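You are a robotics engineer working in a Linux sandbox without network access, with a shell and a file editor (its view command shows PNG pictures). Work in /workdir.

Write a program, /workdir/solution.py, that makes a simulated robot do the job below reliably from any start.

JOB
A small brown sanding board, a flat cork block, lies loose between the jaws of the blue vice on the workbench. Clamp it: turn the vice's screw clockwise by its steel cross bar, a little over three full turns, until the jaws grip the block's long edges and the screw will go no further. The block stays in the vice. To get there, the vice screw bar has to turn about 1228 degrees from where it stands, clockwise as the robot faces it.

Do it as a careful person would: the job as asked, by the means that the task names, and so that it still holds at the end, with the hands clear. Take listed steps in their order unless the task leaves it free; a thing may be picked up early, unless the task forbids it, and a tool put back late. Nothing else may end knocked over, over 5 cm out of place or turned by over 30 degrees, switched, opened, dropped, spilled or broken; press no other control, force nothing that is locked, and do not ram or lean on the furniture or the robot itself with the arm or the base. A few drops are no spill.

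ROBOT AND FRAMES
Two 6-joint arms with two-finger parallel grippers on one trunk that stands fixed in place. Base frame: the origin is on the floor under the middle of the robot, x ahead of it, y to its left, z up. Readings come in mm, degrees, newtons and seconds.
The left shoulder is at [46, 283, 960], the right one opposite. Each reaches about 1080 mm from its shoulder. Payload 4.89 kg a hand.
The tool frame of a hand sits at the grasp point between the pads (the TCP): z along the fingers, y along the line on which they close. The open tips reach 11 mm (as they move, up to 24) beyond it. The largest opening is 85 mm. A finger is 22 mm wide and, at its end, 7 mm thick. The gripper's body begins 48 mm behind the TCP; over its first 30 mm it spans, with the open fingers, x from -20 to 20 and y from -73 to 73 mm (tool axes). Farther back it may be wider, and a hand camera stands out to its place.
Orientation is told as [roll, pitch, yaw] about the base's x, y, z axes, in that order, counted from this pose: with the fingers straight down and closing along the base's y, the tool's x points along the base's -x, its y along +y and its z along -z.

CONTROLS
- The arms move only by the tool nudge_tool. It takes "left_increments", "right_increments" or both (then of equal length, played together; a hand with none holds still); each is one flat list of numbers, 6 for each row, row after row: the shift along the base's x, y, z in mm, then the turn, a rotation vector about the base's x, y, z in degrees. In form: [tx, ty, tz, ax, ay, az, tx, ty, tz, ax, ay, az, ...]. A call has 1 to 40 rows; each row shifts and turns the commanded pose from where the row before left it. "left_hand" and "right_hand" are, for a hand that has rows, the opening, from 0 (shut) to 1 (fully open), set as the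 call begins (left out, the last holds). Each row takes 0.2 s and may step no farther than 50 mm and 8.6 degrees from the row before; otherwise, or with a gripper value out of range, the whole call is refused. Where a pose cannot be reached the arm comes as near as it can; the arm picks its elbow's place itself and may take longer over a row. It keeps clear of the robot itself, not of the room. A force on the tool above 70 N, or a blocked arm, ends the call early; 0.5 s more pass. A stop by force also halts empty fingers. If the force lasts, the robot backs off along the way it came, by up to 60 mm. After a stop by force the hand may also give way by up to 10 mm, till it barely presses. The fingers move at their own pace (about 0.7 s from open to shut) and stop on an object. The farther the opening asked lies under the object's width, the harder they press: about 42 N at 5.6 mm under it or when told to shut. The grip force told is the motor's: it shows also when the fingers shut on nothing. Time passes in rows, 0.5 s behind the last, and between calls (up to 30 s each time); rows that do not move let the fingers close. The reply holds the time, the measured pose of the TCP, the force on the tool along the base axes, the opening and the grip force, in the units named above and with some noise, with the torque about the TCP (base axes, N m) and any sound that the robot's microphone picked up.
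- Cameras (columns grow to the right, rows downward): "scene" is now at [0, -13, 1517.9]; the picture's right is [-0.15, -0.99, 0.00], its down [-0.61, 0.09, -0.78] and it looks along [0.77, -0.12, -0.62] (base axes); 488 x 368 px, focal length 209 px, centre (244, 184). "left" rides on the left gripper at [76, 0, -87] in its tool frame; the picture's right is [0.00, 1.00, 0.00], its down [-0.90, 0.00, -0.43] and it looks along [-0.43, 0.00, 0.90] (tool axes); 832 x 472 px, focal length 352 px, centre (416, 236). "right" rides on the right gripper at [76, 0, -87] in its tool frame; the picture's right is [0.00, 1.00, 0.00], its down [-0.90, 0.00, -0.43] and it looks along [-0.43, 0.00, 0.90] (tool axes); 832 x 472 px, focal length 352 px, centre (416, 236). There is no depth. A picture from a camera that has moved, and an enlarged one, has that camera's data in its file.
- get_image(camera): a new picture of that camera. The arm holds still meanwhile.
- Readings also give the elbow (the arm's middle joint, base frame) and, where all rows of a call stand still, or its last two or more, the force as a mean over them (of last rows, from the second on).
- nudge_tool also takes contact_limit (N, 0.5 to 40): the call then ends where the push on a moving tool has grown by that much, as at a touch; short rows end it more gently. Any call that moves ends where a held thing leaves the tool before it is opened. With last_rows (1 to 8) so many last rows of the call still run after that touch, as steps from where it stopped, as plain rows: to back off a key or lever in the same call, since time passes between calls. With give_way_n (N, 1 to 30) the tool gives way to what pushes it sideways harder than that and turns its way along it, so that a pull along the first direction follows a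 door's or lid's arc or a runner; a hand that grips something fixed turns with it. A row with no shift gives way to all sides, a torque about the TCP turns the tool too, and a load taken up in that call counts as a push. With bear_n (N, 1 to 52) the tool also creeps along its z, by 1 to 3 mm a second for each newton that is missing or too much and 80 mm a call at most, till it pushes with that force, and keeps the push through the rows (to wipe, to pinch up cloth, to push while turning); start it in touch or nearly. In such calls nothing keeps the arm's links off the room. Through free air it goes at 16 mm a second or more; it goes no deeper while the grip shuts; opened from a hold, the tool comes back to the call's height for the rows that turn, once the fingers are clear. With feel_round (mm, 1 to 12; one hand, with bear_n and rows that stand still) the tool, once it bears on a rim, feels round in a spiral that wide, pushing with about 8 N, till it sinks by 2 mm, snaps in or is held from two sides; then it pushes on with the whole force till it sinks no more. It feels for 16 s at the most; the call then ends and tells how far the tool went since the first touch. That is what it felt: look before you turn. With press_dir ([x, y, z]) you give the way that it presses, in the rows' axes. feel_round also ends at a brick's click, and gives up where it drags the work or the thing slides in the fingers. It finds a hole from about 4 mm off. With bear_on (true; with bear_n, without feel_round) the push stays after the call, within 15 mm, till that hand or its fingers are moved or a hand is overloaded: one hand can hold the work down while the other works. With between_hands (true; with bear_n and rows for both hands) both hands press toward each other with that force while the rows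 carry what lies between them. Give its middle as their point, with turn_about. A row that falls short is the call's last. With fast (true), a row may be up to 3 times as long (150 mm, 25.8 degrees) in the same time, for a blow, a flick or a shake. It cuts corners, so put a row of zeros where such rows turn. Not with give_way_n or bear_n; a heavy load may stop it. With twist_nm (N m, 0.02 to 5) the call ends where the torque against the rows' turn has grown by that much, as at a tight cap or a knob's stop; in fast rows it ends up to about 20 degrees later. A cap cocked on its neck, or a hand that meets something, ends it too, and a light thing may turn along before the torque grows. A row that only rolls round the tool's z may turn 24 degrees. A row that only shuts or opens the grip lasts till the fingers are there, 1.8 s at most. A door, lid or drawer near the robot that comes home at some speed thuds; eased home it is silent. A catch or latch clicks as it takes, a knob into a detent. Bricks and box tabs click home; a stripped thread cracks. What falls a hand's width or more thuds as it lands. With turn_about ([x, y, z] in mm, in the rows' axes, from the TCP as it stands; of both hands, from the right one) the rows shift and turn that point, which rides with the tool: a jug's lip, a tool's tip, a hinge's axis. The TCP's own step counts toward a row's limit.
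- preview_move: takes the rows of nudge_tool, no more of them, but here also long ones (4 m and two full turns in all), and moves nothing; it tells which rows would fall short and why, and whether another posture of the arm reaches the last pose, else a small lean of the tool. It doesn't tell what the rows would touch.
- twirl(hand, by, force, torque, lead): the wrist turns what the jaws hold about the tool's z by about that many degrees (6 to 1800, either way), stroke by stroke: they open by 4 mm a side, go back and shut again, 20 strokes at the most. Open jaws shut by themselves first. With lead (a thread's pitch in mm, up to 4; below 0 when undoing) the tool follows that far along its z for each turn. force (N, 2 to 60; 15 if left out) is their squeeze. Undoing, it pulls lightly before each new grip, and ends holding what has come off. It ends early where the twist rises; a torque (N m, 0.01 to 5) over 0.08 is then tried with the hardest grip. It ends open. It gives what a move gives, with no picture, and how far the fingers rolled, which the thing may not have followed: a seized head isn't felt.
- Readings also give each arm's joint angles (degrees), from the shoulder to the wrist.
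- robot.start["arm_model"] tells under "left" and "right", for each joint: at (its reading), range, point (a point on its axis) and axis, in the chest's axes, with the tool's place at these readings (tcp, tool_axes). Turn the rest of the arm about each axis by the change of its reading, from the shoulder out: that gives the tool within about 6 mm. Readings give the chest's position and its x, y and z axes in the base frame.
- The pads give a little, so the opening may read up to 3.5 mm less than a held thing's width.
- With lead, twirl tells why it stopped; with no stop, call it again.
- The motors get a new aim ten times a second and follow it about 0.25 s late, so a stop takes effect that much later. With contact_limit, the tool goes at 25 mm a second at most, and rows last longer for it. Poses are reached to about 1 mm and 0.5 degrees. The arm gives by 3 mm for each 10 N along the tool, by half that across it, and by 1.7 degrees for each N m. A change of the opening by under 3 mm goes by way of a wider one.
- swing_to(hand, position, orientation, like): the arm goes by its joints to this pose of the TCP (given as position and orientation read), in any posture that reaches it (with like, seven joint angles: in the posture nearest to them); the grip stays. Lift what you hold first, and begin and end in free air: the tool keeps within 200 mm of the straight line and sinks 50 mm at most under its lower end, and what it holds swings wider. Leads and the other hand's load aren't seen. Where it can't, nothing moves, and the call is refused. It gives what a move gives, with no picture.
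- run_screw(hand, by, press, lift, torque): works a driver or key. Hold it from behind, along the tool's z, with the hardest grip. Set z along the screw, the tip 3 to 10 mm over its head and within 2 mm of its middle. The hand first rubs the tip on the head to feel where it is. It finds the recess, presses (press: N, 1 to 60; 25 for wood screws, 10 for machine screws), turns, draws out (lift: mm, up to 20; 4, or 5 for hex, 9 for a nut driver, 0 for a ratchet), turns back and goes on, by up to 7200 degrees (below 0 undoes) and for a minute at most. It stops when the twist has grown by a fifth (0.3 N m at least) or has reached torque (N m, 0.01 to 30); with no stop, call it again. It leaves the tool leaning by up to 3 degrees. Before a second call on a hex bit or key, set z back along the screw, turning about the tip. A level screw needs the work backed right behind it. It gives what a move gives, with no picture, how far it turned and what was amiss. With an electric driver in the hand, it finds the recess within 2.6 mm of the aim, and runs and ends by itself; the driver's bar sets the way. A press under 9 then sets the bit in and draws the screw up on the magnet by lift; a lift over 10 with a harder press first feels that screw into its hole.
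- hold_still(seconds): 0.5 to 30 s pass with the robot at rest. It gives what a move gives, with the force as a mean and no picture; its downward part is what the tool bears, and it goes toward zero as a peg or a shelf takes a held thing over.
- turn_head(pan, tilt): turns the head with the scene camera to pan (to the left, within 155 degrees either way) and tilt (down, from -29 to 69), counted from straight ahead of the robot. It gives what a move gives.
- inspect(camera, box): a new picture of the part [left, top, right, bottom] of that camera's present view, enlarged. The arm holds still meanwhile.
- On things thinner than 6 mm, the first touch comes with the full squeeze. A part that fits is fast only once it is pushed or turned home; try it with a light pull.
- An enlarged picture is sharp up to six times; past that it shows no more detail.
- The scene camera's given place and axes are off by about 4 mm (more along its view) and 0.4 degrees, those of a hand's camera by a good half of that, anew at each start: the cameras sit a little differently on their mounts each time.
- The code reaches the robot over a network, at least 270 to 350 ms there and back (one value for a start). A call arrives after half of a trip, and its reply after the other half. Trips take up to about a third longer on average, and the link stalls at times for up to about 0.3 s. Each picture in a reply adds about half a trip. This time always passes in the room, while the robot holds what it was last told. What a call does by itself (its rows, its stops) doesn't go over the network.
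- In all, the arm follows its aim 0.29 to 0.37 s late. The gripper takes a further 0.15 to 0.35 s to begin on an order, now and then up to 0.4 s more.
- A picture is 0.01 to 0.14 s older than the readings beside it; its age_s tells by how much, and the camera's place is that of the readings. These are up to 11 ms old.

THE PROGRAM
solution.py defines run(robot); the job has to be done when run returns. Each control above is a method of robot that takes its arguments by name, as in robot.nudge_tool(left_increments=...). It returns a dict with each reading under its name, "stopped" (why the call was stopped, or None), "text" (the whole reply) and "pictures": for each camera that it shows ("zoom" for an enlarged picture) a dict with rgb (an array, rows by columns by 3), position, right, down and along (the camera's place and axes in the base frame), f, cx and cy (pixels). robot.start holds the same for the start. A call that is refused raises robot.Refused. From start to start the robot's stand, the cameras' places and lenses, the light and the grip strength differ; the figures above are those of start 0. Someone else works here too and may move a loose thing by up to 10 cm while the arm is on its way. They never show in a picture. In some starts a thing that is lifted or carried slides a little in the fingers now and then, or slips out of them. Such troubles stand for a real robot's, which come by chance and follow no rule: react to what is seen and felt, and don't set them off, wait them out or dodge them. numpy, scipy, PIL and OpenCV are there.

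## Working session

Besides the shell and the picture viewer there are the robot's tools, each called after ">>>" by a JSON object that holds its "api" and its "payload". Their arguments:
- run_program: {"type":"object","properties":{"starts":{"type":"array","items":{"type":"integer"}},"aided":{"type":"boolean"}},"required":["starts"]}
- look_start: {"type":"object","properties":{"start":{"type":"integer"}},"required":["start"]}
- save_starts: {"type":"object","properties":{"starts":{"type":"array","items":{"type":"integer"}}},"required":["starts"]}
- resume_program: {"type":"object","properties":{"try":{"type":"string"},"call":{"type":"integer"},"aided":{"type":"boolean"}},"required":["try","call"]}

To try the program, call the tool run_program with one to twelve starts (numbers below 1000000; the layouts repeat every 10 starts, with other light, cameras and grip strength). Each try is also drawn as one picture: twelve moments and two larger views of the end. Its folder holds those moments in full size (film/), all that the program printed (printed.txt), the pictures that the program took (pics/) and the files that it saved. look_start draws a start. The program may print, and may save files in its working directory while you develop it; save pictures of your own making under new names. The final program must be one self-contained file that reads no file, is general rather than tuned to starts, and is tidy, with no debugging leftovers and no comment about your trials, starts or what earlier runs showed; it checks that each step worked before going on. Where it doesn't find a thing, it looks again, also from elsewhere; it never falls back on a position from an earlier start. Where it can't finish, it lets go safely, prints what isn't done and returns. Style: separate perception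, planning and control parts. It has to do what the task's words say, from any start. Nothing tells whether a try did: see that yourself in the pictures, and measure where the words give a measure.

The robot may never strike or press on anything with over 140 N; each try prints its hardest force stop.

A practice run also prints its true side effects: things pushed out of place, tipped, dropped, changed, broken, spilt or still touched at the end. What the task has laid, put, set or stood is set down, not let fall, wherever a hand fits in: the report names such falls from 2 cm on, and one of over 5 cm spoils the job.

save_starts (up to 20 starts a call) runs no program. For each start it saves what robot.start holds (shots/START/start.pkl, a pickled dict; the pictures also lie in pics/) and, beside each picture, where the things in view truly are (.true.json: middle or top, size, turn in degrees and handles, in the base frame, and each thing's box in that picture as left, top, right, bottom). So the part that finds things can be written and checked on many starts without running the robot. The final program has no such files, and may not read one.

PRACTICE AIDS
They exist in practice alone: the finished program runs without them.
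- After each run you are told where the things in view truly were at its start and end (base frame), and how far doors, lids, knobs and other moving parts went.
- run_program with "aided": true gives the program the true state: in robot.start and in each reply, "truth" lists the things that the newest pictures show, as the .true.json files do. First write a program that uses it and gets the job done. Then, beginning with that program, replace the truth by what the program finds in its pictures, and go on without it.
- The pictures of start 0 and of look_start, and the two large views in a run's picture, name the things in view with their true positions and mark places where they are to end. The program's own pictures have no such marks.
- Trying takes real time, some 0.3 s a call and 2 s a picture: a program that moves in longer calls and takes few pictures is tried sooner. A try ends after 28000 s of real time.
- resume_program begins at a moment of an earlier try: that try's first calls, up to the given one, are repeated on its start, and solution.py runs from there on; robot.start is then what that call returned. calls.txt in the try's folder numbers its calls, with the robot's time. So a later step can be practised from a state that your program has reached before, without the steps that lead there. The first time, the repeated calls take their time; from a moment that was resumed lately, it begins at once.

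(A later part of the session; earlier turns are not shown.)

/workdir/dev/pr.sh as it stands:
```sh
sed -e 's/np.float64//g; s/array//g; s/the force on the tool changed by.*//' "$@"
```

>>> {"api": "run_program", "payload": {"starts": [100,101,102,103,104,105], "aided": false}}

```text
start 100: the program ran to its end; ended at 308 s after 109 calls; force stops 0; side effects: none; picture: runs/011_start100/film.png
truly, at the start (base frame, mm): vice screw bar middle [540.0, -88.0, 926.0], turned to 3828.0 degrees (shut 0.0, open 200.0); sanding block middle [614.0, -162.0, 957.0], turned 45.0 degrees; vice jaw middle [593.0, -141.0, 950.0], slid to 63.8 (shut 0.0, open 80.0); black chopstick middle [529.0, -430.0, 883.0], turned -133.0 degrees; black chopstick middle [544.0, -446.0, 883.0], turned -134.0 degrees; red chopstick middle [578.0, -480.0, 883.0], turned -137.0 degrees; red chopstick middle [594.0, -495.0, 883.0], turned -138.0 degrees
truly, at the end (base frame, mm): vice screw bar middle [555.0, -102.0, 926.0], turned to 2609.5 degrees (shut 0.0, open 200.0); sanding block middle [622.0, -170.0, 957.0], turned 45.0 degrees; vice jaw middle [607.0, -155.0, 950.0], slid to 43.5 (shut 0.0, open 80.0); black chopstick middle [529.0, -430.0, 883.0], turned -133.0 degrees; black chopstick middle [544.0, -446.0, 883.0], turned -134.0 degrees; red chopstick middle [578.0, -480.0, 883.0], turned -137.0 degrees; red chopstick middle [594.0, -495.0, 883.0], turned -138.0 degrees
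truly, parts that move: vice screw bar turns from 0 (shut) to 200 (open) degrees: 3828 at the start, 2609.5 to 3828 on the way, 2609.5 at the end; vice jaw slides from 0 (shut) to 80 (open) mm: 63.8 at the start, 43.5 to 63.8 on the way, 43.5 at the end
ay([ 0.08,  0.  , -0.03])))
 253.4 wind (np.float64(89.6), False, array([ 553.72, -101.18,  927.9 ]), (12.0, 24.0, array([-3.9 , -0.64, -6.74]), array([ 0.13,  0.02, -0.04])), None)
 269.3 take_bar (True, np.float64(-90.4), (11.9, 23.8, array([-0.43, -0.  ,  0.42]), array([ 0.04, -0.06,  0.01])))
STOP stopped in row 14 (left hand): the force on the tool changed by as much as was asked; the commanded pose now lies on the row's line, as far along as the tool got
 275.2 wind (np.float64(-2.3), True, array([ 554.77, -102.21,  927.9 ]), (11.9, 23.1, array([-1.66,  3.36, -0.31]), array([0.01, 0.06, 0.11])), "stopped in row 14 (left hand): the force on the tool changed by as much as was asked; the commanded pose now lies on the row's line, as far along as the tool got")
   tq 0.02 ang -2.30 927.8962829759819 (84.9, 0.0, array([-1.  ,  0.03,  0.36]), array([ 0.01, -0.03, -0.03]))
   tq 0.17 ang -2.12 927.8962829759819 (84.9, 0.7, array([-0.31, -1.93, -0.2 ]), array([-0.02, -0.01, -0.01]))
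   tq 0.96 ang -1.96 927.8962829759819 (85.8, 2.0, array([  2.54, -12.91,   0.44]), array([-0.04, -0.01,  0.12]))
   tq 1.40 ang -1.74 927.8962829759819 (85.8, 0.9, array([  0.34, -19.16,   0.65]), array([-0.09, -0.01,  0.06]))
   tq 2.08 ang -0.71 927.8962829759819 (85.8, 1.9, array([  2.78, -28.  ,  -2.71]), array([-0.06, -0.08,  0.14]))
   tq 2.67 ang 0.26 927.8962829759819 (85.8, 2.1, array([  1.13, -36.22,  -1.22]), array([-0.13, -0.04,  0.09]))
   tq 3.06 ang 0.53 927.8962829759819 (85.8, 2.4, array([  0.7 , -42.68,  -0.87]), array([-0.07,  0.05,  0.15]))
   tq 3.46 ang 0.86 927.8962829759819 (85.8, 1.8, array([  1.17, -46.66,  -1.54]), array([-0.15, -0.  ,  0.08]))
   tq 3.54 ang 0.92 927.8962829759819 (85.8, 2.0, array([  1.9, -47.6,  -1.5]), array([-0.14, -0.03,  0.09]))
   tq 3.90 ang 1.30 927.8962829759819 (85.8, 2.2, array([  1.08, -52.6 ,  -0.4 ]), array([-0.16,  0.05,  0.07]))
   tq 3.78 ang 1.30 927.8962829759819 (85.8, 2.1, array([  3.64, -50.72,  -1.46]), array([-0.16,  0.01,  0.14]))
   tq 3.70 ang 1.36 927.8962829759819 (85.8, 1.9, array([  3.35, -50.06,  -0.98]), array([-0.13, -0.03,  0.16]))
 300.7 push_tight (np.float64(1.4), True, array([ 554.81, -102.25,  927.9 ]), (85.1, 0.1, array([0.11, 0.35, 0.07]), array([ 0.02, -0.03,  0.  ])))
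 307.4 cork_in_vice (109.0, 0.9956913435174305)
 307.4 survey_vice (array([ 552.71, -105.08,  932.04]), np.float64(135.14), 44.1, True)
Done: the screw came tight after 1219 degrees, and the jaws, 62 mm apart, hold the block.

start 101: the program ran to its end; ended at 401 s after 157 calls; force stops 0; side effects: none; picture: runs/011_start101/film.png
truly, at the start (base frame, mm): vice screw bar middle [540.0, -17.0, 926.0], turned to 3828.0 degrees (shut 0.0, open 200.0); sanding block middle [614.0, -91.0, 957.0], turned 45.0 degrees; vice jaw middle [593.0, -70.0, 950.0], slid to 63.8 (shut 0.0, open 80.0); black chopstick middle [529.0, -359.0, 883.0], turned -133.0 degrees; black chopstick middle [544.0, -375.0, 883.0], turned -134.0 degrees; red chopstick middle [578.0, -409.0, 883.0], turned -137.0 degrees; red chopstick middle [594.0, -424.0, 883.0], turned -138.0 degrees; wooden crate middle [827.0, -516.0, 985.0], turned -135.0 degrees
truly, at the end (base frame, mm): vice screw bar middle [555.0, -31.0, 926.0], turned to 2609.4 degrees (shut 0.0, open 200.0); sanding block middle [622.0, -99.0, 957.0], turned 45.0 degrees; vice jaw middle [607.0, -84.0, 950.0], slid to 43.5 (shut 0.0, open 80.0); black chopstick middle [529.0, -359.0, 883.0], turned -133.0 degrees; black chopstick middle [544.0, -375.0, 883.0], turned -134.0 degrees; red chopstick middle [578.0, -409.0, 883.0], turned -137.0 degrees; red chopstick middle [594.0, -424.0, 883.0], turned -138.0 degrees
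truly, parts that move: vice screw bar turns from 0 (shut) to 200 (open) degrees: 3828 at the start, 2609.4 to 3828 on the way, 2609.4 at the end; vice jaw slides from 0 (shut) to 80 (open) mm: 63.8 at the start, 43.5 to 63.8 on the way, 43.5 at the end
.  , -0.01]))
 334.3 push_tight (np.float64(5.4), False, array([551.38, -30.28, 928.15]), (85.1, 0.1, array([ 0.05, -0.57,  0.14]), array([0.  , 0.01, 0.01])))
 343.9 take_bar (True, np.float64(5.4), (12.2, 20.6, array([ 0.06, -0.43, -0.28]), array([-0.08, -0.01,  0.01])))
 349.4 wind (np.float64(89.8), False, array([552.38, -31.28, 928.15]), (12.2, 20.0, array([-5.38, -1.18,  1.14]), array([-0.02, -0.06,  0.02])), None)
 365.9 take_bar (True, np.float64(-90.2), (12.0, 20.3, array([ 0.42, -0.1 ,  0.28]), array([0.06, 0.03, 0.03])))
STOP stopped in row 14 (left hand): the force on the tool changed by as much as was asked; the commanded pose now lies on the row's line, as far along as the tool got
 371.7 wind (np.float64(-4.5), True, array([553.39, -32.28, 928.15]), (12.0, 20.6, array([-0.4 ,  2.39, -0.43]), array([-0.02, -0.06,  0.04])), "stopped in row 14 (left hand): the force on the tool changed by as much as was asked; the commanded pose now lies on the row's line, as far along as the tool got")
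   tq -0.08 ang -4.53 928.1530000996189 (85.2, 0.1, array([0.09, 0.08, 0.49]), array([-0.01, -0.01,  0.04]))
   tq 0.04 ang -4.06 928.1530000996189 (85.2, 0.1, array([ 0.79, -1.14,  0.36]), array([-0.05, -0.01,  0.04]))
   tq 0.90 ang -3.91 928.1530000996189 (85.3, 0.1, array([  0.35, -13.3 ,   0.09]), array([-0.12, -0.02,  0.04]))
   tq 1.41 ang -3.13 928.1530000996189 (85.3, 0.5, array([  0.45, -20.24,   1.1 ]), array([-0.21, -0.02,  0.05]))
   tq 1.82 ang -2.22 928.1530000996189 (85.3, 0.4, array([ -0.95, -26.04,   1.25]), array([-0.25,  0.05,  0.01]))
   tq 2.30 ang -1.30 928.1530000996189 (85.3, 0.4, array([ -1.09, -31.7 ,   3.27]), array([-0.3 ,  0.  , -0.06]))
   tq 2.91 ang -0.59 928.1530000996189 (85.3, 0.6, array([  0.39, -40.27,   2.68]), array([-0.33, -0.02,  0.01]))
   tq 3.27 ang -0.21 928.1530000996189 (85.3, 1.1, array([ -2.08, -46.12,   1.78]), array([-0.38,  0.03, -0.02]))
   tq 3.65 ang -0.04 928.1530000996189 (85.3, 0.7, array([ -0.56, -50.57,   4.33]), array([-0.44,  0.01, -0.01]))
   tq 3.86 ang 0.18 928.1530000996189 (85.3, 0.7, array([  0.18, -53.13,   2.72]), array([-0.46,  0.02, -0.02]))
 393.6 push_tight (np.float64(0.2), True, array([553.45, -32.34, 928.15]), (85.3, 0.0, array([-0.5 , -0.14,  0.  ]), array([ 0.  , -0.01,  0.01])))
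 400.5 cork_in_vice (109.0, 1.0)
 400.5 survey_vice (array([553.43, -33.32, 926.1 ]), np.float64(134.8), 44.2, True)
Done: the screw came tight after 1218 degrees, and the jaws, 62 mm apart, hold the block.

start 102: the program ran to its end; ended at 244 s after 73 calls; force stops 0; side effects: none; picture: runs/011_start102/film.png
truly, at the start (base frame, mm): vice screw bar middle [505.0, -52.0, 926.0], turned to 3828.0 degrees (shut 0.0, open 200.0); sanding block middle [579.0, -127.0, 957.0], turned 45.0 degrees; vice jaw middle [558.0, -105.0, 950.0], slid to 63.8 (shut 0.0, open 80.0); black chopstick middle [509.0, -410.0, 883.0], turned -134.0 degrees; red chopstick middle [543.0, -444.0, 883.0], turned -137.0 degrees; black chopstick middle [493.0, -395.0, 883.0], turned -133.0 degrees; red chopstick middle [559.0, -460.0, 883.0], turned -138.0 degrees; wooden crate middle [792.0, -552.0, 985.0], turned -135.0 degrees
truly, at the end (base frame, mm): vice screw bar middle [519.0, -67.0, 926.0], turned to 2609.7 degrees (shut 0.0, open 200.0); sanding block middle [587.0, -135.0, 957.0], turned 45.0 degrees; vice jaw middle [572.0, -120.0, 950.0], slid to 43.5 (shut 0.0, open 80.0); black chopstick middle [493.0, -395.0, 883.0], turned -133.0 degrees; black chopstick middle [509.0, -410.0, 883.0], turned -134.0 degrees; red chopstick middle [543.0, -444.0, 883.0], turned -137.0 degrees; red chopstick middle [559.0, -460.0, 883.0], turned -138.0 degrees
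truly, parts that move: vice screw bar turns from 0 (shut) to 200 (open) degrees: 3828 at the start, 2609.7 to 3828.5 on the way, 2609.7 at the end; vice jaw slides from 0 (shut) to 80 (open) mm: 63.8 at the start, 43.5 to 63.8 on the way, 43.5 at the end
03, -0.  ])))
 165.9 wind (np.float64(90.3), False, array([514.79, -62.98, 926.31]), (12.0, 8.2, array([-1.2 , -0.5 ,  0.21]), array([ 0.02, -0.  , -0.01])), None)
 181.6 take_bar (True, np.float64(-89.7), (12.0, 7.9, array([-0.07,  0.5 ,  0.78]), array([0.01, 0.01, 0.01])))
 192.0 wind (np.float64(88.3), False, array([516.89, -65.07, 926.31]), (12.0, 7.8, array([ 2.1 , -1.38,  3.41]), array([-0.01, -0.  , -0.01])), None)
 208.4 take_bar (True, np.float64(-91.7), (12.2, 7.7, array([-0.7 , -0.32, -0.29]), array([0.04, 0.  , 0.01])))
STOP stopped in row 14 (left hand): the force on the tool changed by as much as was asked; the commanded pose now lies on the row's line, as far along as the tool got
 214.4 wind (np.float64(-2.6), True, array([517.95, -66.12, 926.31]), (12.2, 8.0, array([-0.13,  3.48,  1.16]), array([-0.03,  0.04,  0.02])), "stopped in row 14 (left hand): the force on the tool changed by as much as was asked; the commanded pose now lies on the row's line, as far along as the tool got")
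   tq -0.03 ang -2.59 926.3065953768615 (84.9, 0.1, array([-0.63,  0.61,  0.35]), array([-0.01,  0.06,  0.02]))
   tq 0.11 ang -2.49 926.3065953768615 (84.9, 0.1, array([-0.47, -0.8 ,  0.22]), array([ 0.  , -0.01, -0.01]))
   tq 0.91 ang -1.94 926.3065953768615 (85.4, 0.6, array([ -1.3 , -11.05,  -1.51]), array([-0.02, -0.02, -0.08]))
   tq 1.72 ang -1.62 926.3065953768615 (85.4, 0.4, array([ -0.91, -22.67,   0.62]), array([-0.1 ,  0.01, -0.03]))
   tq 2.26 ang -0.75 926.3065953768615 (85.4, 0.9, array([ -0.35, -29.45,  -0.3 ]), array([-0.09, -0.02, -0.04]))
   tq 2.68 ang -0.37 926.3065953768615 (85.4, 1.2, array([ -0.5 , -35.21,   1.24]), array([-0.15, -0.07, -0.05]))
   tq 3.15 ang 0.12 926.3065953768615 (85.4, 1.1, array([  1.16, -41.3 ,  -0.05]), array([-0.09, -0.05, -0.01]))
   tq 3.46 ang 0.40 926.3065953768615 (85.4, 0.8, array([ -0.17, -45.49,  -0.45]), array([-0.12, -0.  , -0.06]))
   tq 3.72 ang 0.62 926.3065953768615 (85.4, 0.9, array([ -0.47, -48.87,   0.04]), array([-0.17,  0.01, -0.08]))
   tq 3.74 ang 0.67 926.3065953768615 (85.4, 1.0, array([ -1.91, -49.19,   1.11]), array([-0.19,  0.03, -0.13]))
 236.7 push_tight (np.float64(0.7), True, array([517.98, -66.16, 926.31]), (85.4, 0.0, array([ 0.91,  0.77, -0.21]), array([-0.01,  0.01,  0.01])))
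 243.7 cork_in_vice (109.0, 1.0)
 243.7 survey_vice (array([517.27, -67.6 , 933.82]), np.float64(135.08), 44.1, True)
Done: the screw came tight after 1219 degrees, and the jaws, 62 mm apart, hold the block.

start 103: the program ran to its end; ended at 241 s after 71 calls; force stops 0; side effects: none; picture: runs/011_start103/film.png
truly, at the start (base frame, mm): vice screw bar middle [540.0, -88.0, 926.0], turned to 3828.0 degrees (shut 0.0, open 200.0); sanding block middle [614.0, -162.0, 957.0], turned 45.0 degrees; vice jaw middle [593.0, -141.0, 950.0], slid to 63.8 (shut 0.0, open 80.0); black chopstick middle [529.0, -430.0, 883.0], turned -133.0 degrees; black chopstick middle [544.0, -446.0, 883.0], turned -134.0 degrees; red chopstick middle [578.0, -480.0, 883.0], turned -137.0 degrees; red chopstick middle [594.0, -495.0, 883.0], turned -138.0 degrees
truly, at the end (base frame, mm): vice screw bar middle [555.0, -102.0, 926.0], turned to 2609.6 degrees (shut 0.0, open 200.0); sanding block middle [622.0, -170.0, 957.0], turned 45.0 degrees; vice jaw middle [607.0, -155.0, 950.0], slid to 43.5 (shut 0.0, open 80.0); black chopstick middle [529.0, -430.0, 883.0], turned -133.0 degrees; black chopstick middle [544.0, -446.0, 883.0], turned -134.0 degrees; red chopstick middle [578.0, -480.0, 883.0], turned -137.0 degrees; red chopstick middle [594.0, -495.0, 883.0], turned -138.0 degrees
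truly, parts that move: vice screw bar turns from 0 (shut) to 200 (open) degrees: 3828 at the start, 2609.6 to 3829.5 on the way, 2609.6 at the end; vice jaw slides from 0 (shut) to 80 (open) mm: 63.8 at the start, 43.5 to 63.8 on the way, 43.5 at the end
1,  0.02])))
 162.9 wind (np.float64(88.9), False, array([550.83, -99.58, 925.43]), (12.0, 15.0, array([ 1.4 , -1.81,  0.87]), array([0.08, 0.02, 0.04])), None)
 178.9 take_bar (True, np.float64(-91.1), (11.9, 15.1, array([0.14, 0.1 , 0.56]), array([-0.1 , -0.01,  0.03])))
 189.4 wind (np.float64(88.9), False, array([ 552.94, -101.71,  925.43]), (11.9, 15.0, array([-3.96, -1.2 ,  1.97]), array([-0.02, -0.02, -0.05])), None)
 205.4 take_bar (True, np.float64(-91.1), (12.0, 15.2, array([0.41, 0.81, 0.42]), array([ 0.01, -0.02,  0.03])))
STOP stopped in row 14 (left hand): the force on the tool changed by as much as was asked; the commanded pose now lies on the row's line, as far along as the tool got
 211.4 wind (np.float64(-2.9), True, array([ 553.97, -102.76,  925.43]), (12.0, 15.3, array([-1.29,  4.03,  0.35]), array([-0.08, -0.03,  0.07])), "stopped in row 14 (left hand): the force on the tool changed by as much as was asked; the commanded pose now lies on the row's line, as far along as the tool got")
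   tq -0.05 ang -2.85 925.4332753397546 (85.3, 0.1, array([0.29, 0.23, 0.64]), array([-0.02, -0.  ,  0.  ]))
   tq -0.07 ang -2.54 925.4332753397546 (85.3, 0.0, array([0.27, 0.65, 0.07]), array([-0.02, -0.01, -0.01]))
   tq 0.58 ang -2.09 925.4332753397546 (85.8, 0.2, array([ 0.91, -8.1 , -0.62]), array([-0.03, -0.02,  0.01]))
   tq 1.34 ang -2.05 925.4332753397546 (85.8, 0.2, array([ -1.06, -18.51,   1.2 ]), array([-0.16,  0.03, -0.07]))
   tq 1.95 ang -1.66 925.4332753397546 (85.8, 0.3, array([ -0.09, -26.6 ,   1.88]), array([-0.16, -0.02, -0.06]))
   tq 2.41 ang -0.72 925.4332753397546 (85.8, 0.8, array([ -0.56, -32.7 ,   1.5 ]), array([-0.29,  0.04, -0.09]))
   tq 3.11 ang -0.07 925.4332753397546 (85.8, 0.6, array([ -0.7 , -41.67,   1.08]), array([-0.23, -0.01, -0.14]))
   tq 3.40 ang 0.26 925.4332753397546 (85.8, 0.9, array([  1.49, -45.16,   1.33]), array([-0.28, -0.01, -0.11]))
   tq 3.60 ang 0.48 925.4332753397546 (85.8, 0.6, array([ -0.56, -48.21,   1.41]), array([-0.3 ,  0.03, -0.16]))
   tq 3.72 ang 0.54 925.4332753397546 (85.8, 1.1, array([ -0.65, -49.67,   3.4 ]), array([-0.39,  0.01, -0.17]))
 233.8 push_tight (np.float64(0.5), True, array([ 554.01, -102.8 ,  925.43]), (85.1, 0.0, array([0.7 , 0.07, 0.63]), array([0.  , 0.04, 0.  ])))
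 240.6 cork_in_vice (109.0, 1.0)
 240.6 survey_vice (array([ 553.18, -104.37,  928.67]), np.float64(134.69), 44.3, True)
Done: the screw came tight after 1218 degrees, and the jaws, 62 mm apart, hold the block.

start 104: the program ran to its end; ended at 242 s after 72 calls; force stops 0; side effects: none; picture: runs/011_start104/film.png
truly, at the start (base frame, mm): vice screw bar middle [540.0, -17.0, 926.0], turned to 3828.0 degrees (shut 0.0, open 200.0); sanding block middle [614.0, -91.0, 957.0], turned 45.0 degrees; vice jaw middle [593.0, -70.0, 950.0], slid to 63.8 (shut 0.0, open 80.0); black chopstick middle [529.0, -359.0, 883.0], turned -133.0 degrees; black chopstick middle [544.0, -375.0, 883.0], turned -134.0 degrees; red chopstick middle [578.0, -409.0, 883.0], turned -137.0 degrees; red chopstick middle [594.0, -424.0, 883.0], turned -138.0 degrees; wooden crate middle [827.0, -516.0, 985.0], turned -135.0 degrees; left finishing bench drawer middle [507.0, -502.0, 758.0], slid to 0.0 (shut 0.0, open 385.0)
truly, at the end (base frame, mm): vice screw bar middle [555.0, -31.0, 926.0], turned to 2609.7 degrees (shut 0.0, open 200.0); sanding block middle [622.0, -99.0, 957.0], turned 45.0 degrees; vice jaw middle [607.0, -84.0, 950.0], slid to 43.5 (shut 0.0, open 80.0); black chopstick middle [529.0, -359.0, 883.0], turned -133.0 degrees; black chopstick middle [544.0, -375.0, 883.0], turned -134.0 degrees; red chopstick middle [578.0, -409.0, 883.0], turned -137.0 degrees; red chopstick middle [594.0, -424.0, 883.0], turned -138.0 degrees
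truly, parts that move: vice screw bar turns from 0 (shut) to 200 (open) degrees: 3828 at the start, 2609.7 to 3829.4 on the way, 2609.7 at the end; vice jaw slides from 0 (shut) to 80 (open) mm: 63.8 at the start, 43.5 to 63.8 on the way, 43.5 at the end; left finishing bench drawer slides from 0 (shut) to 385 (open) mm: 0 at the start, 0 to 0 on the way, 0 at the end
 0.  ])))
 162.4 wind (np.float64(90.1), False, array([550.66, -28.23, 924.58]), (11.9, 11.1, array([-9.3 , -1.49, -2.48]), array([-0.05, -0.03, -0.02])), None)
 179.7 take_bar (True, np.float64(-89.9), (12.0, 10.9, array([-0.15,  0.6 ,  0.71]), array([-0.05, -0.01, -0.01])))
 190.1 wind (np.float64(90.5), False, array([552.8 , -30.34, 924.58]), (12.0, 11.5, array([-3.45, -1.71,  1.51]), array([0.06, 0.01, 0.06])), None)
 206.7 take_bar (True, np.float64(-89.5), (12.2, 11.1, array([0.44, 2.  , 0.14]), array([-0.03,  0.02, -0.11])))
STOP stopped in row 13 (left hand): the force on the tool changed by as much as was asked; the commanded pose now lies on the row's line, as far along as the tool got
 212.6 wind (np.float64(-2.5), True, array([553.83, -31.36, 924.58]), (12.2, 12.2, array([ 0.41,  1.11, -1.43]), array([-0.01,  0.01,  0.08])), "stopped in row 13 (left hand): the force on the tool changed by as much as was asked; the commanded pose now lies on the row's line, as far along as the tool got")
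   tq 0.05 ang -2.45 924.5835820550775 (85.2, 0.0, array([-0.27, -0.65, -0.35]), array([ 0.01,  0.01, -0.  ]))
   tq 0.52 ang -1.81 924.5835820550775 (85.2, 0.2, array([ 2.18, -6.42, -0.37]), array([-0.04,  0.01,  0.05]))
   tq 0.90 ang -1.81 924.5835820550775 (85.4, 0.6, array([ -0.83, -11.77,   0.02]), array([-0.05,  0.02, -0.05]))
   tq 1.60 ang -1.76 924.5835820550775 (85.4, 0.3, array([  0.47, -20.36,   0.21]), array([-0.07, -0.02, -0.08]))
   tq 2.20 ang -0.82 924.5835820550775 (85.4, 0.4, array([  0.95, -28.75,  -2.32]), array([-0.01, -0.03, -0.04]))
   tq 2.81 ang -0.16 924.5835820550775 (85.4, 0.5, array([ -1.8 , -36.74,  -2.64]), array([-0.02, -0.02, -0.17]))
   tq 3.28 ang 0.44 924.5835820550775 (85.4, 0.9, array([  0.53, -43.2 ,  -1.55]), array([-0.05,  0.02, -0.09]))
   tq 3.49 ang 0.50 924.5835820550775 (85.4, 0.0, array([  0.28, -45.04,  -1.34]), array([-0.1 , -0.05, -0.16]))
   tq 3.68 ang 0.66 924.5835820550775 (85.4, 0.6, array([  1.2 , -47.8 ,  -1.17]), array([-0.1 , -0.05, -0.11]))
   tq 3.63 ang 0.77 924.5835820550775 (85.4, 0.8, array([ -0.28, -48.08,  -3.27]), array([-0.04, -0.02, -0.11]))
 234.3 push_tight (np.float64(0.8), True, array([553.87, -31.4 , 924.58]), (85.5, 0.0, array([ 0.19, -0.5 , -0.35]), array([-0.01,  0.01,  0.01])))
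 241.1 cork_in_vice (110.0, 1.0)
 241.1 survey_vice (array([552.25, -33.77, 924.59]), np.float64(135.33), 44.3, True)
Done: the screw came tight after 1218 degrees, and the jaws, 62 mm apart, hold the block.

start 105: the program ran to its end; ended at 280 s after 90 calls; force stops 0; side effects: none; picture: runs/011_start105/film.png
truly, at the start (base frame, mm): vice screw bar middle [505.0, -52.0, 926.0], turned to 3828.0 degrees (shut 0.0, open 200.0); sanding block middle [579.0, -127.0, 957.0], turned 45.0 degrees; vice jaw middle [558.0, -105.0, 950.0], slid to 63.8 (shut 0.0, open 80.0); black chopstick middle [493.0, -395.0, 883.0], turned -133.0 degrees; black chopstick middle [509.0, -410.0, 883.0], turned -134.0 degrees; red chopstick middle [543.0, -444.0, 883.0], turned -137.0 degrees; red chopstick middle [559.0, -460.0, 883.0], turned -138.0 degrees; wooden crate middle [792.0, -552.0, 985.0], turned -135.0 degrees
truly, at the end (base frame, mm): vice screw bar middle [519.0, -67.0, 926.0], turned to 2609.6 degrees (shut 0.0, open 200.0); sanding block middle [587.0, -135.0, 957.0], turned 45.0 degrees; vice jaw middle [572.0, -120.0, 950.0], slid to 43.5 (shut 0.0, open 80.0); black chopstick middle [493.0, -395.0, 883.0], turned -133.0 degrees; black chopstick middle [509.0, -410.0, 883.0], turned -134.0 degrees; red chopstick middle [543.0, -444.0, 883.0], turned -137.0 degrees; red chopstick middle [559.0, -460.0, 883.0], turned -138.0 degrees
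truly, parts that move: vice screw bar turns from 0 (shut) to 200 (open) degrees: 3828 at the start, 2609.6 to 3828 on the way, 2609.6 at the end; vice jaw slides from 0 (shut) to 80 (open) mm: 63.8 at the start, 43.5 to 63.8 on the way, 43.5 at the end
[-0.02,  0.23,  0.21]), array([-0.  , -0.01,  0.01])))
 221.5 take_bar (True, np.float64(21.0), (11.9, 17.1, array([-0.38, -0.99, -0.49]), array([ 0.08, -0.04,  0.01])))
 226.3 wind (np.float64(89.3), False, array([519.05, -67.2 , 926.8 ]), (11.9, 16.9, array([ 4.03, -0.81,  1.2 ]), array([0.07, 0.01, 0.06])), None)
 242.5 take_bar (True, np.float64(-90.7), (12.2, 18.2, array([0.14, 0.1 , 0.71]), array([-0.01, -0.04,  0.08])))
STOP stopped in row 14 (left hand): the force on the tool changed by as much as was asked; the commanded pose now lies on the row's line, as far along as the tool got
 248.4 wind (np.float64(-2.8), True, array([520.09, -68.23, 926.8 ]), (12.2, 17.8, array([-1.55,  3.44,  0.05]), array([-0.04, -0.04,  0.05])), "stopped in row 14 (left hand): the force on the tool changed by as much as was asked; the commanded pose now lies on the row's line, as far along as the tool got")
   tq 0.09 ang -2.76 926.7979190392658 (85.2, 0.0, array([ 0.14, -0.7 ,  0.57]), array([0.03, 0.02, 0.01]))
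   tq 0.04 ang -2.76 926.7979190392658 (85.2, 0.0, array([-0.39, -0.23,  0.07]), array([-0.06, -0.03,  0.01]))
   tq 0.70 ang -2.34 926.7979190392658 (85.6, 1.2, array([ 0.73, -8.47, -1.79]), array([ 0.01,  0.01, -0.  ]))
   tq 1.39 ang -2.12 926.7979190392658 (85.6, 0.0, array([  0.39, -18.32,  -0.93]), array([-0.08,  0.09,  0.01]))
   tq 2.14 ang -1.07 926.7979190392658 (85.6, 1.1, array([  1.7 , -27.82,  -1.03]), array([-0.1 ,  0.02,  0.  ]))
   tq 2.59 ang -0.42 926.7979190392658 (85.6, 1.1, array([  1.67, -33.84,   0.34]), array([-0.15,  0.01, -0.01]))
   tq 3.17 ang 0.35 926.7979190392658 (85.6, 0.6, array([  2.8 , -41.51,  -1.1 ]), array([-0.18, -0.  ,  0.01]))
   tq 3.47 ang 0.58 926.7979190392658 (85.6, 1.0, array([  0.04, -46.43,  -1.72]), array([-0.22,  0.06, -0.04]))
   tq 3.49 ang 0.63 926.7979190392658 (85.6, 1.1, array([ -0.4 , -46.13,  -0.87]), array([-0.19,  0.04, -0.1 ]))
   tq 3.66 ang 0.80 926.7979190392658 (85.6, 0.6, array([ -1.63, -49.04,  -1.36]), array([-0.18, -0.02, -0.1 ]))
   tq 3.76 ang 0.97 926.7979190392658 (85.6, 0.6, array([ -0.83, -49.85,   0.55]), array([-0.28, -0.03, -0.11]))
 273.9 push_tight (np.float64(1.0), True, array([520.13, -68.28, 926.8 ]), (85.2, 0.0, array([ 0.39, -0.43, -0.  ]), array([-0.  , -0.04, -0.02])))
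 279.4 cork_in_vice (109.0, 1.0)
 279.4 survey_vice (array([522.04, -67.27, 926.89]), np.float64(134.72), 43.9, True)
Done: the screw came tight after 1219 degrees, and the jaws, 62 mm apart, hold the block.
```

```bash
cd /workdir && for s in 100 101 105; do echo == $s; sh dev/pr.sh runs/011_start$s/printed.txt | grep -v "   tq" | cut -c1-210; done
```

```text
== 100
   0.0 recognise_vice (([543.7 , -86.29, 924.77]), (135.1), 67.4, (0.9))
   8.5 cork_in_vice (108.0, 0.9984744469870328)
   8.5 survey_vice (([537.71, -90.66, 930.48]), (135.41), 64.8, True)
  28.6 fit_bar (([539.63, -87.29, 927.9 ]), (42.0), (3.49))
  44.2 take_bar (True, (-138.0), (11.8, 23.8, ([ 0.83,  0.78, -0.56]), ([-0.07,  0.03,  0.04])))
STOP stopped in row 18 (left hand): 
  51.9 wind ((-13.1), True, ([541.82, -89.45, 927.9 ]), (11.8, 23.9, ([-10.42,   1.63,  -0.89]), ([ 0.06, -0.12, -0.06])), "stopped in row 18 (left hand): 
  74.2 push_tight ((12.2), False, ([542.12, -89.75, 927.9 ]), (85.3, 0.0, ([ 0.03,  0.13, -0.85]), ([-0.02, -0.  , -0.01])))
  83.8 take_bar (True, (12.2), (12.2, 24.0, ([-0.85,  0.33,  0.71]), ([0.15, 0.  , 0.01])))
  89.0 wind ((88.9), False, ([543.03, -90.64, 927.9 ]), (12.2, 23.8, ([ 2.1, -1. , -5.1]), ([ 0.08, -0.  ,  0.01])), None)
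 105.0 take_bar (True, (-91.1), (11.8, 23.7, ([-0.43, -0.01,  0.28]), ([-0.15,  0.01,  0.02])))
 115.5 wind ((90.2), False, ([545.18, -92.76, 927.9 ]), (11.8, 23.6, ([ 4.44, -2.91, -4.04]), ([0.01, 0.  , 0.12])), None)
 131.2 take_bar (True, (-89.8), (12.2, 23.3, ([-0.36, -0.4 ,  0.21]), ([-0.11,  0.04,  0.05])))
 141.6 wind ((89.2), False, ([547.31, -94.86, 927.9 ]), (12.2, 23.3, ([-2.48, -1.76, -8.73]), ([0.1 , 0.05, 0.01])), None)
 158.2 take_bar (True, (-90.8), (11.9, 23.2, ([ 0.77,  0.81, -0.21]), ([-0.1 ,  0.06, -0.04])))
STOP stopped in row 12 (left hand): 
 163.4 wind ((-12.6), True, ([548.24, -95.77, 927.9 ]), (11.9, 23.3, ([-10.01,   1.5 ,   0.01]), ([-0.07, -0.1 , -0.05])), "stopped in row 12 (left hand): 
 187.5 push_tight ((15.7), False, ([548.57, -96.1 , 927.9 ]), (85.2, 0.0, ([ 0.14, -0.26,  0.07]), ([ 0.04, -0.03,  0.04])))
 196.8 take_bar (True, (15.7), (11.9, 23.8, ([ 0.25, -0.58, -0.07]), ([ 0.16, -0.03, -0.  ])))
 201.8 wind ((89.5), False, ([549.45, -96.97, 927.9 ]), (11.9, 23.9, ([ 2.54, -2.  , -2.41]), ([0.11, 0.02, 0.05])), None)
 217.4 take_bar (True, (-90.5), (12.2, 23.8, ([-0.49,  0.59, -1.35]), ([ 0.11,  0.  , -0.08])))
 227.8 wind ((90.0), False, ([551.59, -99.08, 927.9 ]), (12.2, 23.0, ([-0.45, -0.81, -2.82]), ([ 0.15, -0.06, -0.06])), None)
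 243.0 take_bar (True, (-90.0), (12.0, 23.6, ([-0.13,  0.6 , -1.84]), ([ 0.08,  0.  , -0.03])))
 253.4 wind ((89.6), False, ([ 553.72, -101.18,  927.9 ]), (12.0, 24.0, ([-3.9 , -0.64, -6.74]), ([ 0.13,  0.02, -0.04])), None)
 269.3 take_bar (True, (-90.4), (11.9, 23.8, ([-0.43, -0.  ,  0.42]), ([ 0.04, -0.06,  0.01])))
STOP stopped in row 14 (left hand): 
 275.2 wind ((-2.3), True, ([ 554.77, -102.21,  927.9 ]), (11.9, 23.1, ([-1.66,  3.36, -0.31]), ([0.01, 0.06, 0.11])), "stopped in row 14 (left hand): 
 300.7 push_tight ((1.4), True, ([ 554.81, -102.25,  927.9 ]), (85.1, 0.1, ([0.11, 0.35, 0.07]), ([ 0.02, -0.03,  0.  ])))
 307.4 cork_in_vice (109.0, 0.9956913435174305)
 307.4 survey_vice (([ 552.71, -105.08,  932.04]), (135.14), 44.1, True)
Done: the screw came tight after 1219 degrees, and the jaws, 62 mm apart, hold the block.
== 101
   0.0 recognise_vice (([544.61, -16.28, 915.79]), (135.6), 67.3, (0.92))
   8.8 cork_in_vice (110.0, 1.0)
   8.8 survey_vice (([538.21, -18.86, 924.95]), (135.21), 65.4, True)
  28.6 fit_bar (([534.53, -13.56, 928.15]), (41.8), (3.29))
  44.7 take_bar (True, (-138.2), (11.9, 20.5, ([-0.44,  0.11,  0.07]), ([-0.13,  0.01, -0.02])))
STOP stopped in row 18 (left hand): 
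  52.4 wind ((-15.1), True, ([540.49, -19.48, 928.15]), (11.9, 19.8, ([-9.29, -0.53, -0.45]), ([-0.06, -0.1 ,  0.04])), "stopped in row 18 (left hand): 
  74.4 push_tight ((11.1), False, ([540.8 , -19.78, 928.15]), (84.7, 0.1, ([ 0.25, -0.27,  0.07]), ([ 0.01, -0.01,  0.02])))
  84.2 take_bar (True, (11.1), (11.9, 20.5, ([0.18, 0.4 , 0.56]), ([ 0.08, -0.01, -0.02])))
  89.4 wind ((89.6), False, ([541.73, -20.71, 928.15]), (11.9, 20.0, ([-1.89, -0.19,  2.77]), ([ 0.01,  0.04, -0.04])), None)
 105.5 take_bar (True, (-90.4), (12.1, 20.3, ([-0.28,  0.6 , -0.14]), ([ 0.11,  0.  , -0.01])))
 116.0 wind ((90.6), False, ([543.87, -22.83, 928.15]), (12.1, 20.3, ([ 1.13, -2.1 , -0.29]), ([0.01, 0.02, 0.08])), None)
 131.7 take_bar (True, (-89.4), (11.9, 20.4, ([ 0.06, -0.4 ,  0.07]), ([-0.08,  0.02,  0.12])))
STOP stopped in row 12 (left hand): 
 137.1 wind ((-9.0), True, ([544.82, -23.77, 928.15]), (11.9, 20.5, ([-8.22,  0.84, -1.75]), ([ 0.04, -0.1 ,  0.04])), "stopped in row 12 (left hand): 
 159.1 push_tight ((16.6), False, ([545.12, -24.08, 928.15]), (85.2, 0.0, ([-0.35, -0.12, -0.49]), ([-0.01,  0.01,  0.01])))
 168.8 take_bar (True, (16.6), (12.0, 20.1, ([0.45, 1.49, 0.14]), ([ 0.04, -0.03,  0.  ])))
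 173.7 wind ((89.2), False, ([545.98, -24.93, 928.15]), (12.0, 20.8, ([ 7.2 , -1.05,  0.9 ]), ([-0.04,  0.04, -0.04])), None)
 190.3 take_bar (True, (-90.8), (11.8, 20.2, ([-1.35,  0.58, -0.22]), ([ 0.1 , -0.03,  0.  ])))
STOP stopped in row 11 (left hand): 
 195.3 wind ((-17.7), True, ([546.85, -25.79, 928.15]), (11.8, 20.4, ([-12.21,  -1.98,  -1.77]), ([ 0.01, -0.09,  0.04])), "stopped in row 11 (left hand): 
 217.7 push_tight ((7.9), False, ([547.15, -26.09, 928.15]), (85.2, 0.1, ([-0.14,  0.45, -0.  ]), ([ 0.01,  0.03, -0.01])))
 226.8 take_bar (True, (7.9), (12.0, 20.1, ([0.23, 1.68, 0.42]), ([-0.11,  0.01,  0.  ])))
 232.2 wind ((89.8), False, ([548.12, -27.05, 928.15]), (12.0, 19.9, ([ 1.13, -1.5 , -0.43]), ([0.04, 0.  , 0.12])), None)
 247.8 take_bar (True, (-90.2), (12.1, 20.5, ([ 1.  ,  0.4 , -1.41]), ([-0.  ,  0.  ,  0.08])))
STOP stopped in row 9 (left hand): 
 251.9 wind ((-37.0), True, ([548.75, -27.67, 928.15]), (12.1, 19.9, ([-1.77,  2.03, -0.7 ]), ([-0.03, -0.01, -0.12])), "stopped in row 9 (left hand): 
 274.1 push_tight ((-10.7), False, ([549.06, -27.98, 928.15]), (85.3, 0.2, ([-0.17,  0.33,  0.21]), ([ 0.  , -0.01,  0.03])))
 283.9 take_bar (True, (-10.7), (12.0, 20.2, ([ 0.5 , -2.71, -1.06]), ([0.04, 0.  , 0.08])))
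 290.2 wind ((90.0), False, ([550.25, -29.16, 928.15]), (12.0, 20.4, ([-5.66, -1.32, -1.96]), ([ 0.05, -0.02,  0.05])), None)
 306.9 take_bar (True, (-90.0), (11.8, 20.0, ([0.42, 0.4 , 1.13]), ([ 0.03, -0.01,  0.13])))
STOP stopped in row 11 (left hand): 
 311.8 wind ((-20.1), True, ([551.08, -29.98, 928.15]), (11.8, 19.9, ([-7.29,  0.33,  0.56]), ([-0.1 , -0.07,  0.03])), "stopped in row 11 (left hand): 
 334.3 push_tight ((5.4), False, ([551.38, -30.28, 928.15]), (85.1, 0.1, ([ 0.05, -0.57,  0.14]), ([0.  , 0.01, 0.01])))
 343.9 take_bar (True, (5.4), (12.2, 20.6, ([ 0.06, -0.43, -0.28]), ([-0.08, -0.01,  0.01])))
 349.4 wind ((89.8), False, ([552.38, -31.28, 928.15]), (12.2, 20.0, ([-5.38, -1.18,  1.14]), ([-0.02, -0.06,  0.02])), None)
 365.9 take_bar (True, (-90.2), (12.0, 20.3, ([ 0.42, -0.1 ,  0.28]), ([0.06, 0.03, 0.03])))
STOP stopped in row 14 (left hand): 
 371.7 wind ((-4.5), True, ([553.39, -32.28, 928.15]), (12.0, 20.6, ([-0.4 ,  2.39, -0.43]), ([-0.02, -0.06,  0.04])), "stopped in row 14 (left hand): 
 393.6 push_tight ((0.2), True, ([553.45, -32.34, 928.15]), (85.3, 0.0, ([-0.5 , -0.14,  0.  ]), ([ 0.  , -0.01,  0.01])))
 400.5 cork_in_vice (109.0, 1.0)
 400.5 survey_vice (([553.43, -33.32, 926.1 ]), (134.8), 44.2, True)
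Done: the screw came tight after 1218 degrees, and the jaws, 62 mm apart, hold the block.
== 105
   0.0 recognise_vice (([510.1 , -51.2 , 923.88]), (135.6), 68.2, (0.92))
   9.1 cork_in_vice (110.0, 0.999000499750125)
   9.1 survey_vice (([506.77, -52.9 , 925.44]), (134.97), 65.1, True)
  31.6 fit_bar (([501.66, -49.78, 926.8 ]), (41.9), (3.57))
  47.8 take_bar (True, (-138.1), (12.3, 19.4, ([-0.5 , -0.41, -0.21]), ([-0.1 ,  0.01, -0.  ])))
  60.6 wind ((88.5), False, ([508.44, -56.57, 926.8 ]), (12.3, 19.0, ([ 1.28, -3.3 , -1.41]), ([0.06, 0.02, 0.09])), None)
  77.1 take_bar (True, (-91.5), (12.0, 17.4, ([ 1.28, -0.18,  0.85]), ([-0.03, -0.02,  0.08])))
  87.5 wind ((90.5), False, ([510.58, -58.72, 926.8 ]), (12.0, 17.9, ([-0.93, -1.79,  0.78]), ([0.01, 0.02, 0.09])), None)
 103.4 take_bar (True, (-89.5), (11.8, 17.7, ([0.14, 0.2 , 0.14]), ([ 0.01, -0.  ,  0.  ])))
 113.8 wind ((88.2), False, ([512.68, -60.82, 926.8 ]), (11.8, 17.3, ([-0.07, -1.8 ,  0.93]), ([ 0.09, -0.05,  0.04])), None)
 130.4 take_bar (True, (-91.8), (12.0, 17.9, ([ 1.42, -0.16,  1.27]), ([0.06, 0.01, 0.02])))
 140.9 wind ((89.8), False, ([514.82, -62.96, 926.8 ]), (12.0, 18.5, ([ 0.56, -1.6 , -0.42]), ([ 0.07, -0.  ,  0.04])), None)
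 156.9 take_bar (True, (-90.2), (12.1, 18.1, ([0.36, 0.5 , 0.07]), ([ 0.1 , -0.01, -0.01])))
 167.4 wind ((88.7), False, ([516.92, -65.07, 926.8 ]), (12.1, 18.3, ([-5.72, -0.5 ,  2.35]), ([ 0.1 , -0.  , -0.06])), None)
 183.7 take_bar (True, (-91.3), (11.9, 17.5, ([-0.18,  1.59, -0.85]), ([0., 0., 0.])))
STOP stopped in row 13 (left hand): 
 189.4 wind ((-5.5), True, ([517.93, -66.08, 926.8 ]), (11.9, 18.2, ([-5.42,  1.68,  0.42]), ([ 0.08, -0.01, -0.01])), "stopped in row 13 (left hand): 
 211.7 push_tight ((21.0), False, ([518.24, -66.39, 926.8 ]), (85.3, 0.1, ([-0.02,  0.23,  0.21]), ([-0.  , -0.01,  0.01])))
 221.5 take_bar (True, (21.0), (11.9, 17.1, ([-0.38, -0.99, -0.49]), ([ 0.08, -0.04,  0.01])))
 226.3 wind ((89.3), False, ([519.05, -67.2 , 926.8 ]), (11.9, 16.9, ([ 4.03, -0.81,  1.2 ]), ([0.07, 0.01, 0.06])), None)
 242.5 take_bar (True, (-90.7), (12.2, 18.2, ([0.14, 0.1 , 0.71]), ([-0.01, -0.04,  0.08])))
STOP stopped in row 14 (left hand): 
 248.4 wind ((-2.8), True, ([520.09, -68.23, 926.8 ]), (12.2, 17.8, ([-1.55,  3.44,  0.05]), ([-0.04, -0.04,  0.05])), "stopped in row 14 (left hand): 
 273.9 push_tight ((1.0), True, ([520.13, -68.28, 926.8 ]), (85.2, 0.0, ([ 0.39, -0.43, -0.  ]), ([-0.  , -0.04, -0.02])))
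 279.4 cork_in_vice (109.0, 1.0)
 279.4 survey_vice (([522.04, -67.27, 926.89]), (134.72), 43.9, True)
Done: the screw came tight after 1219 degrees, and the jaws, 62 mm apart, hold the block.
```

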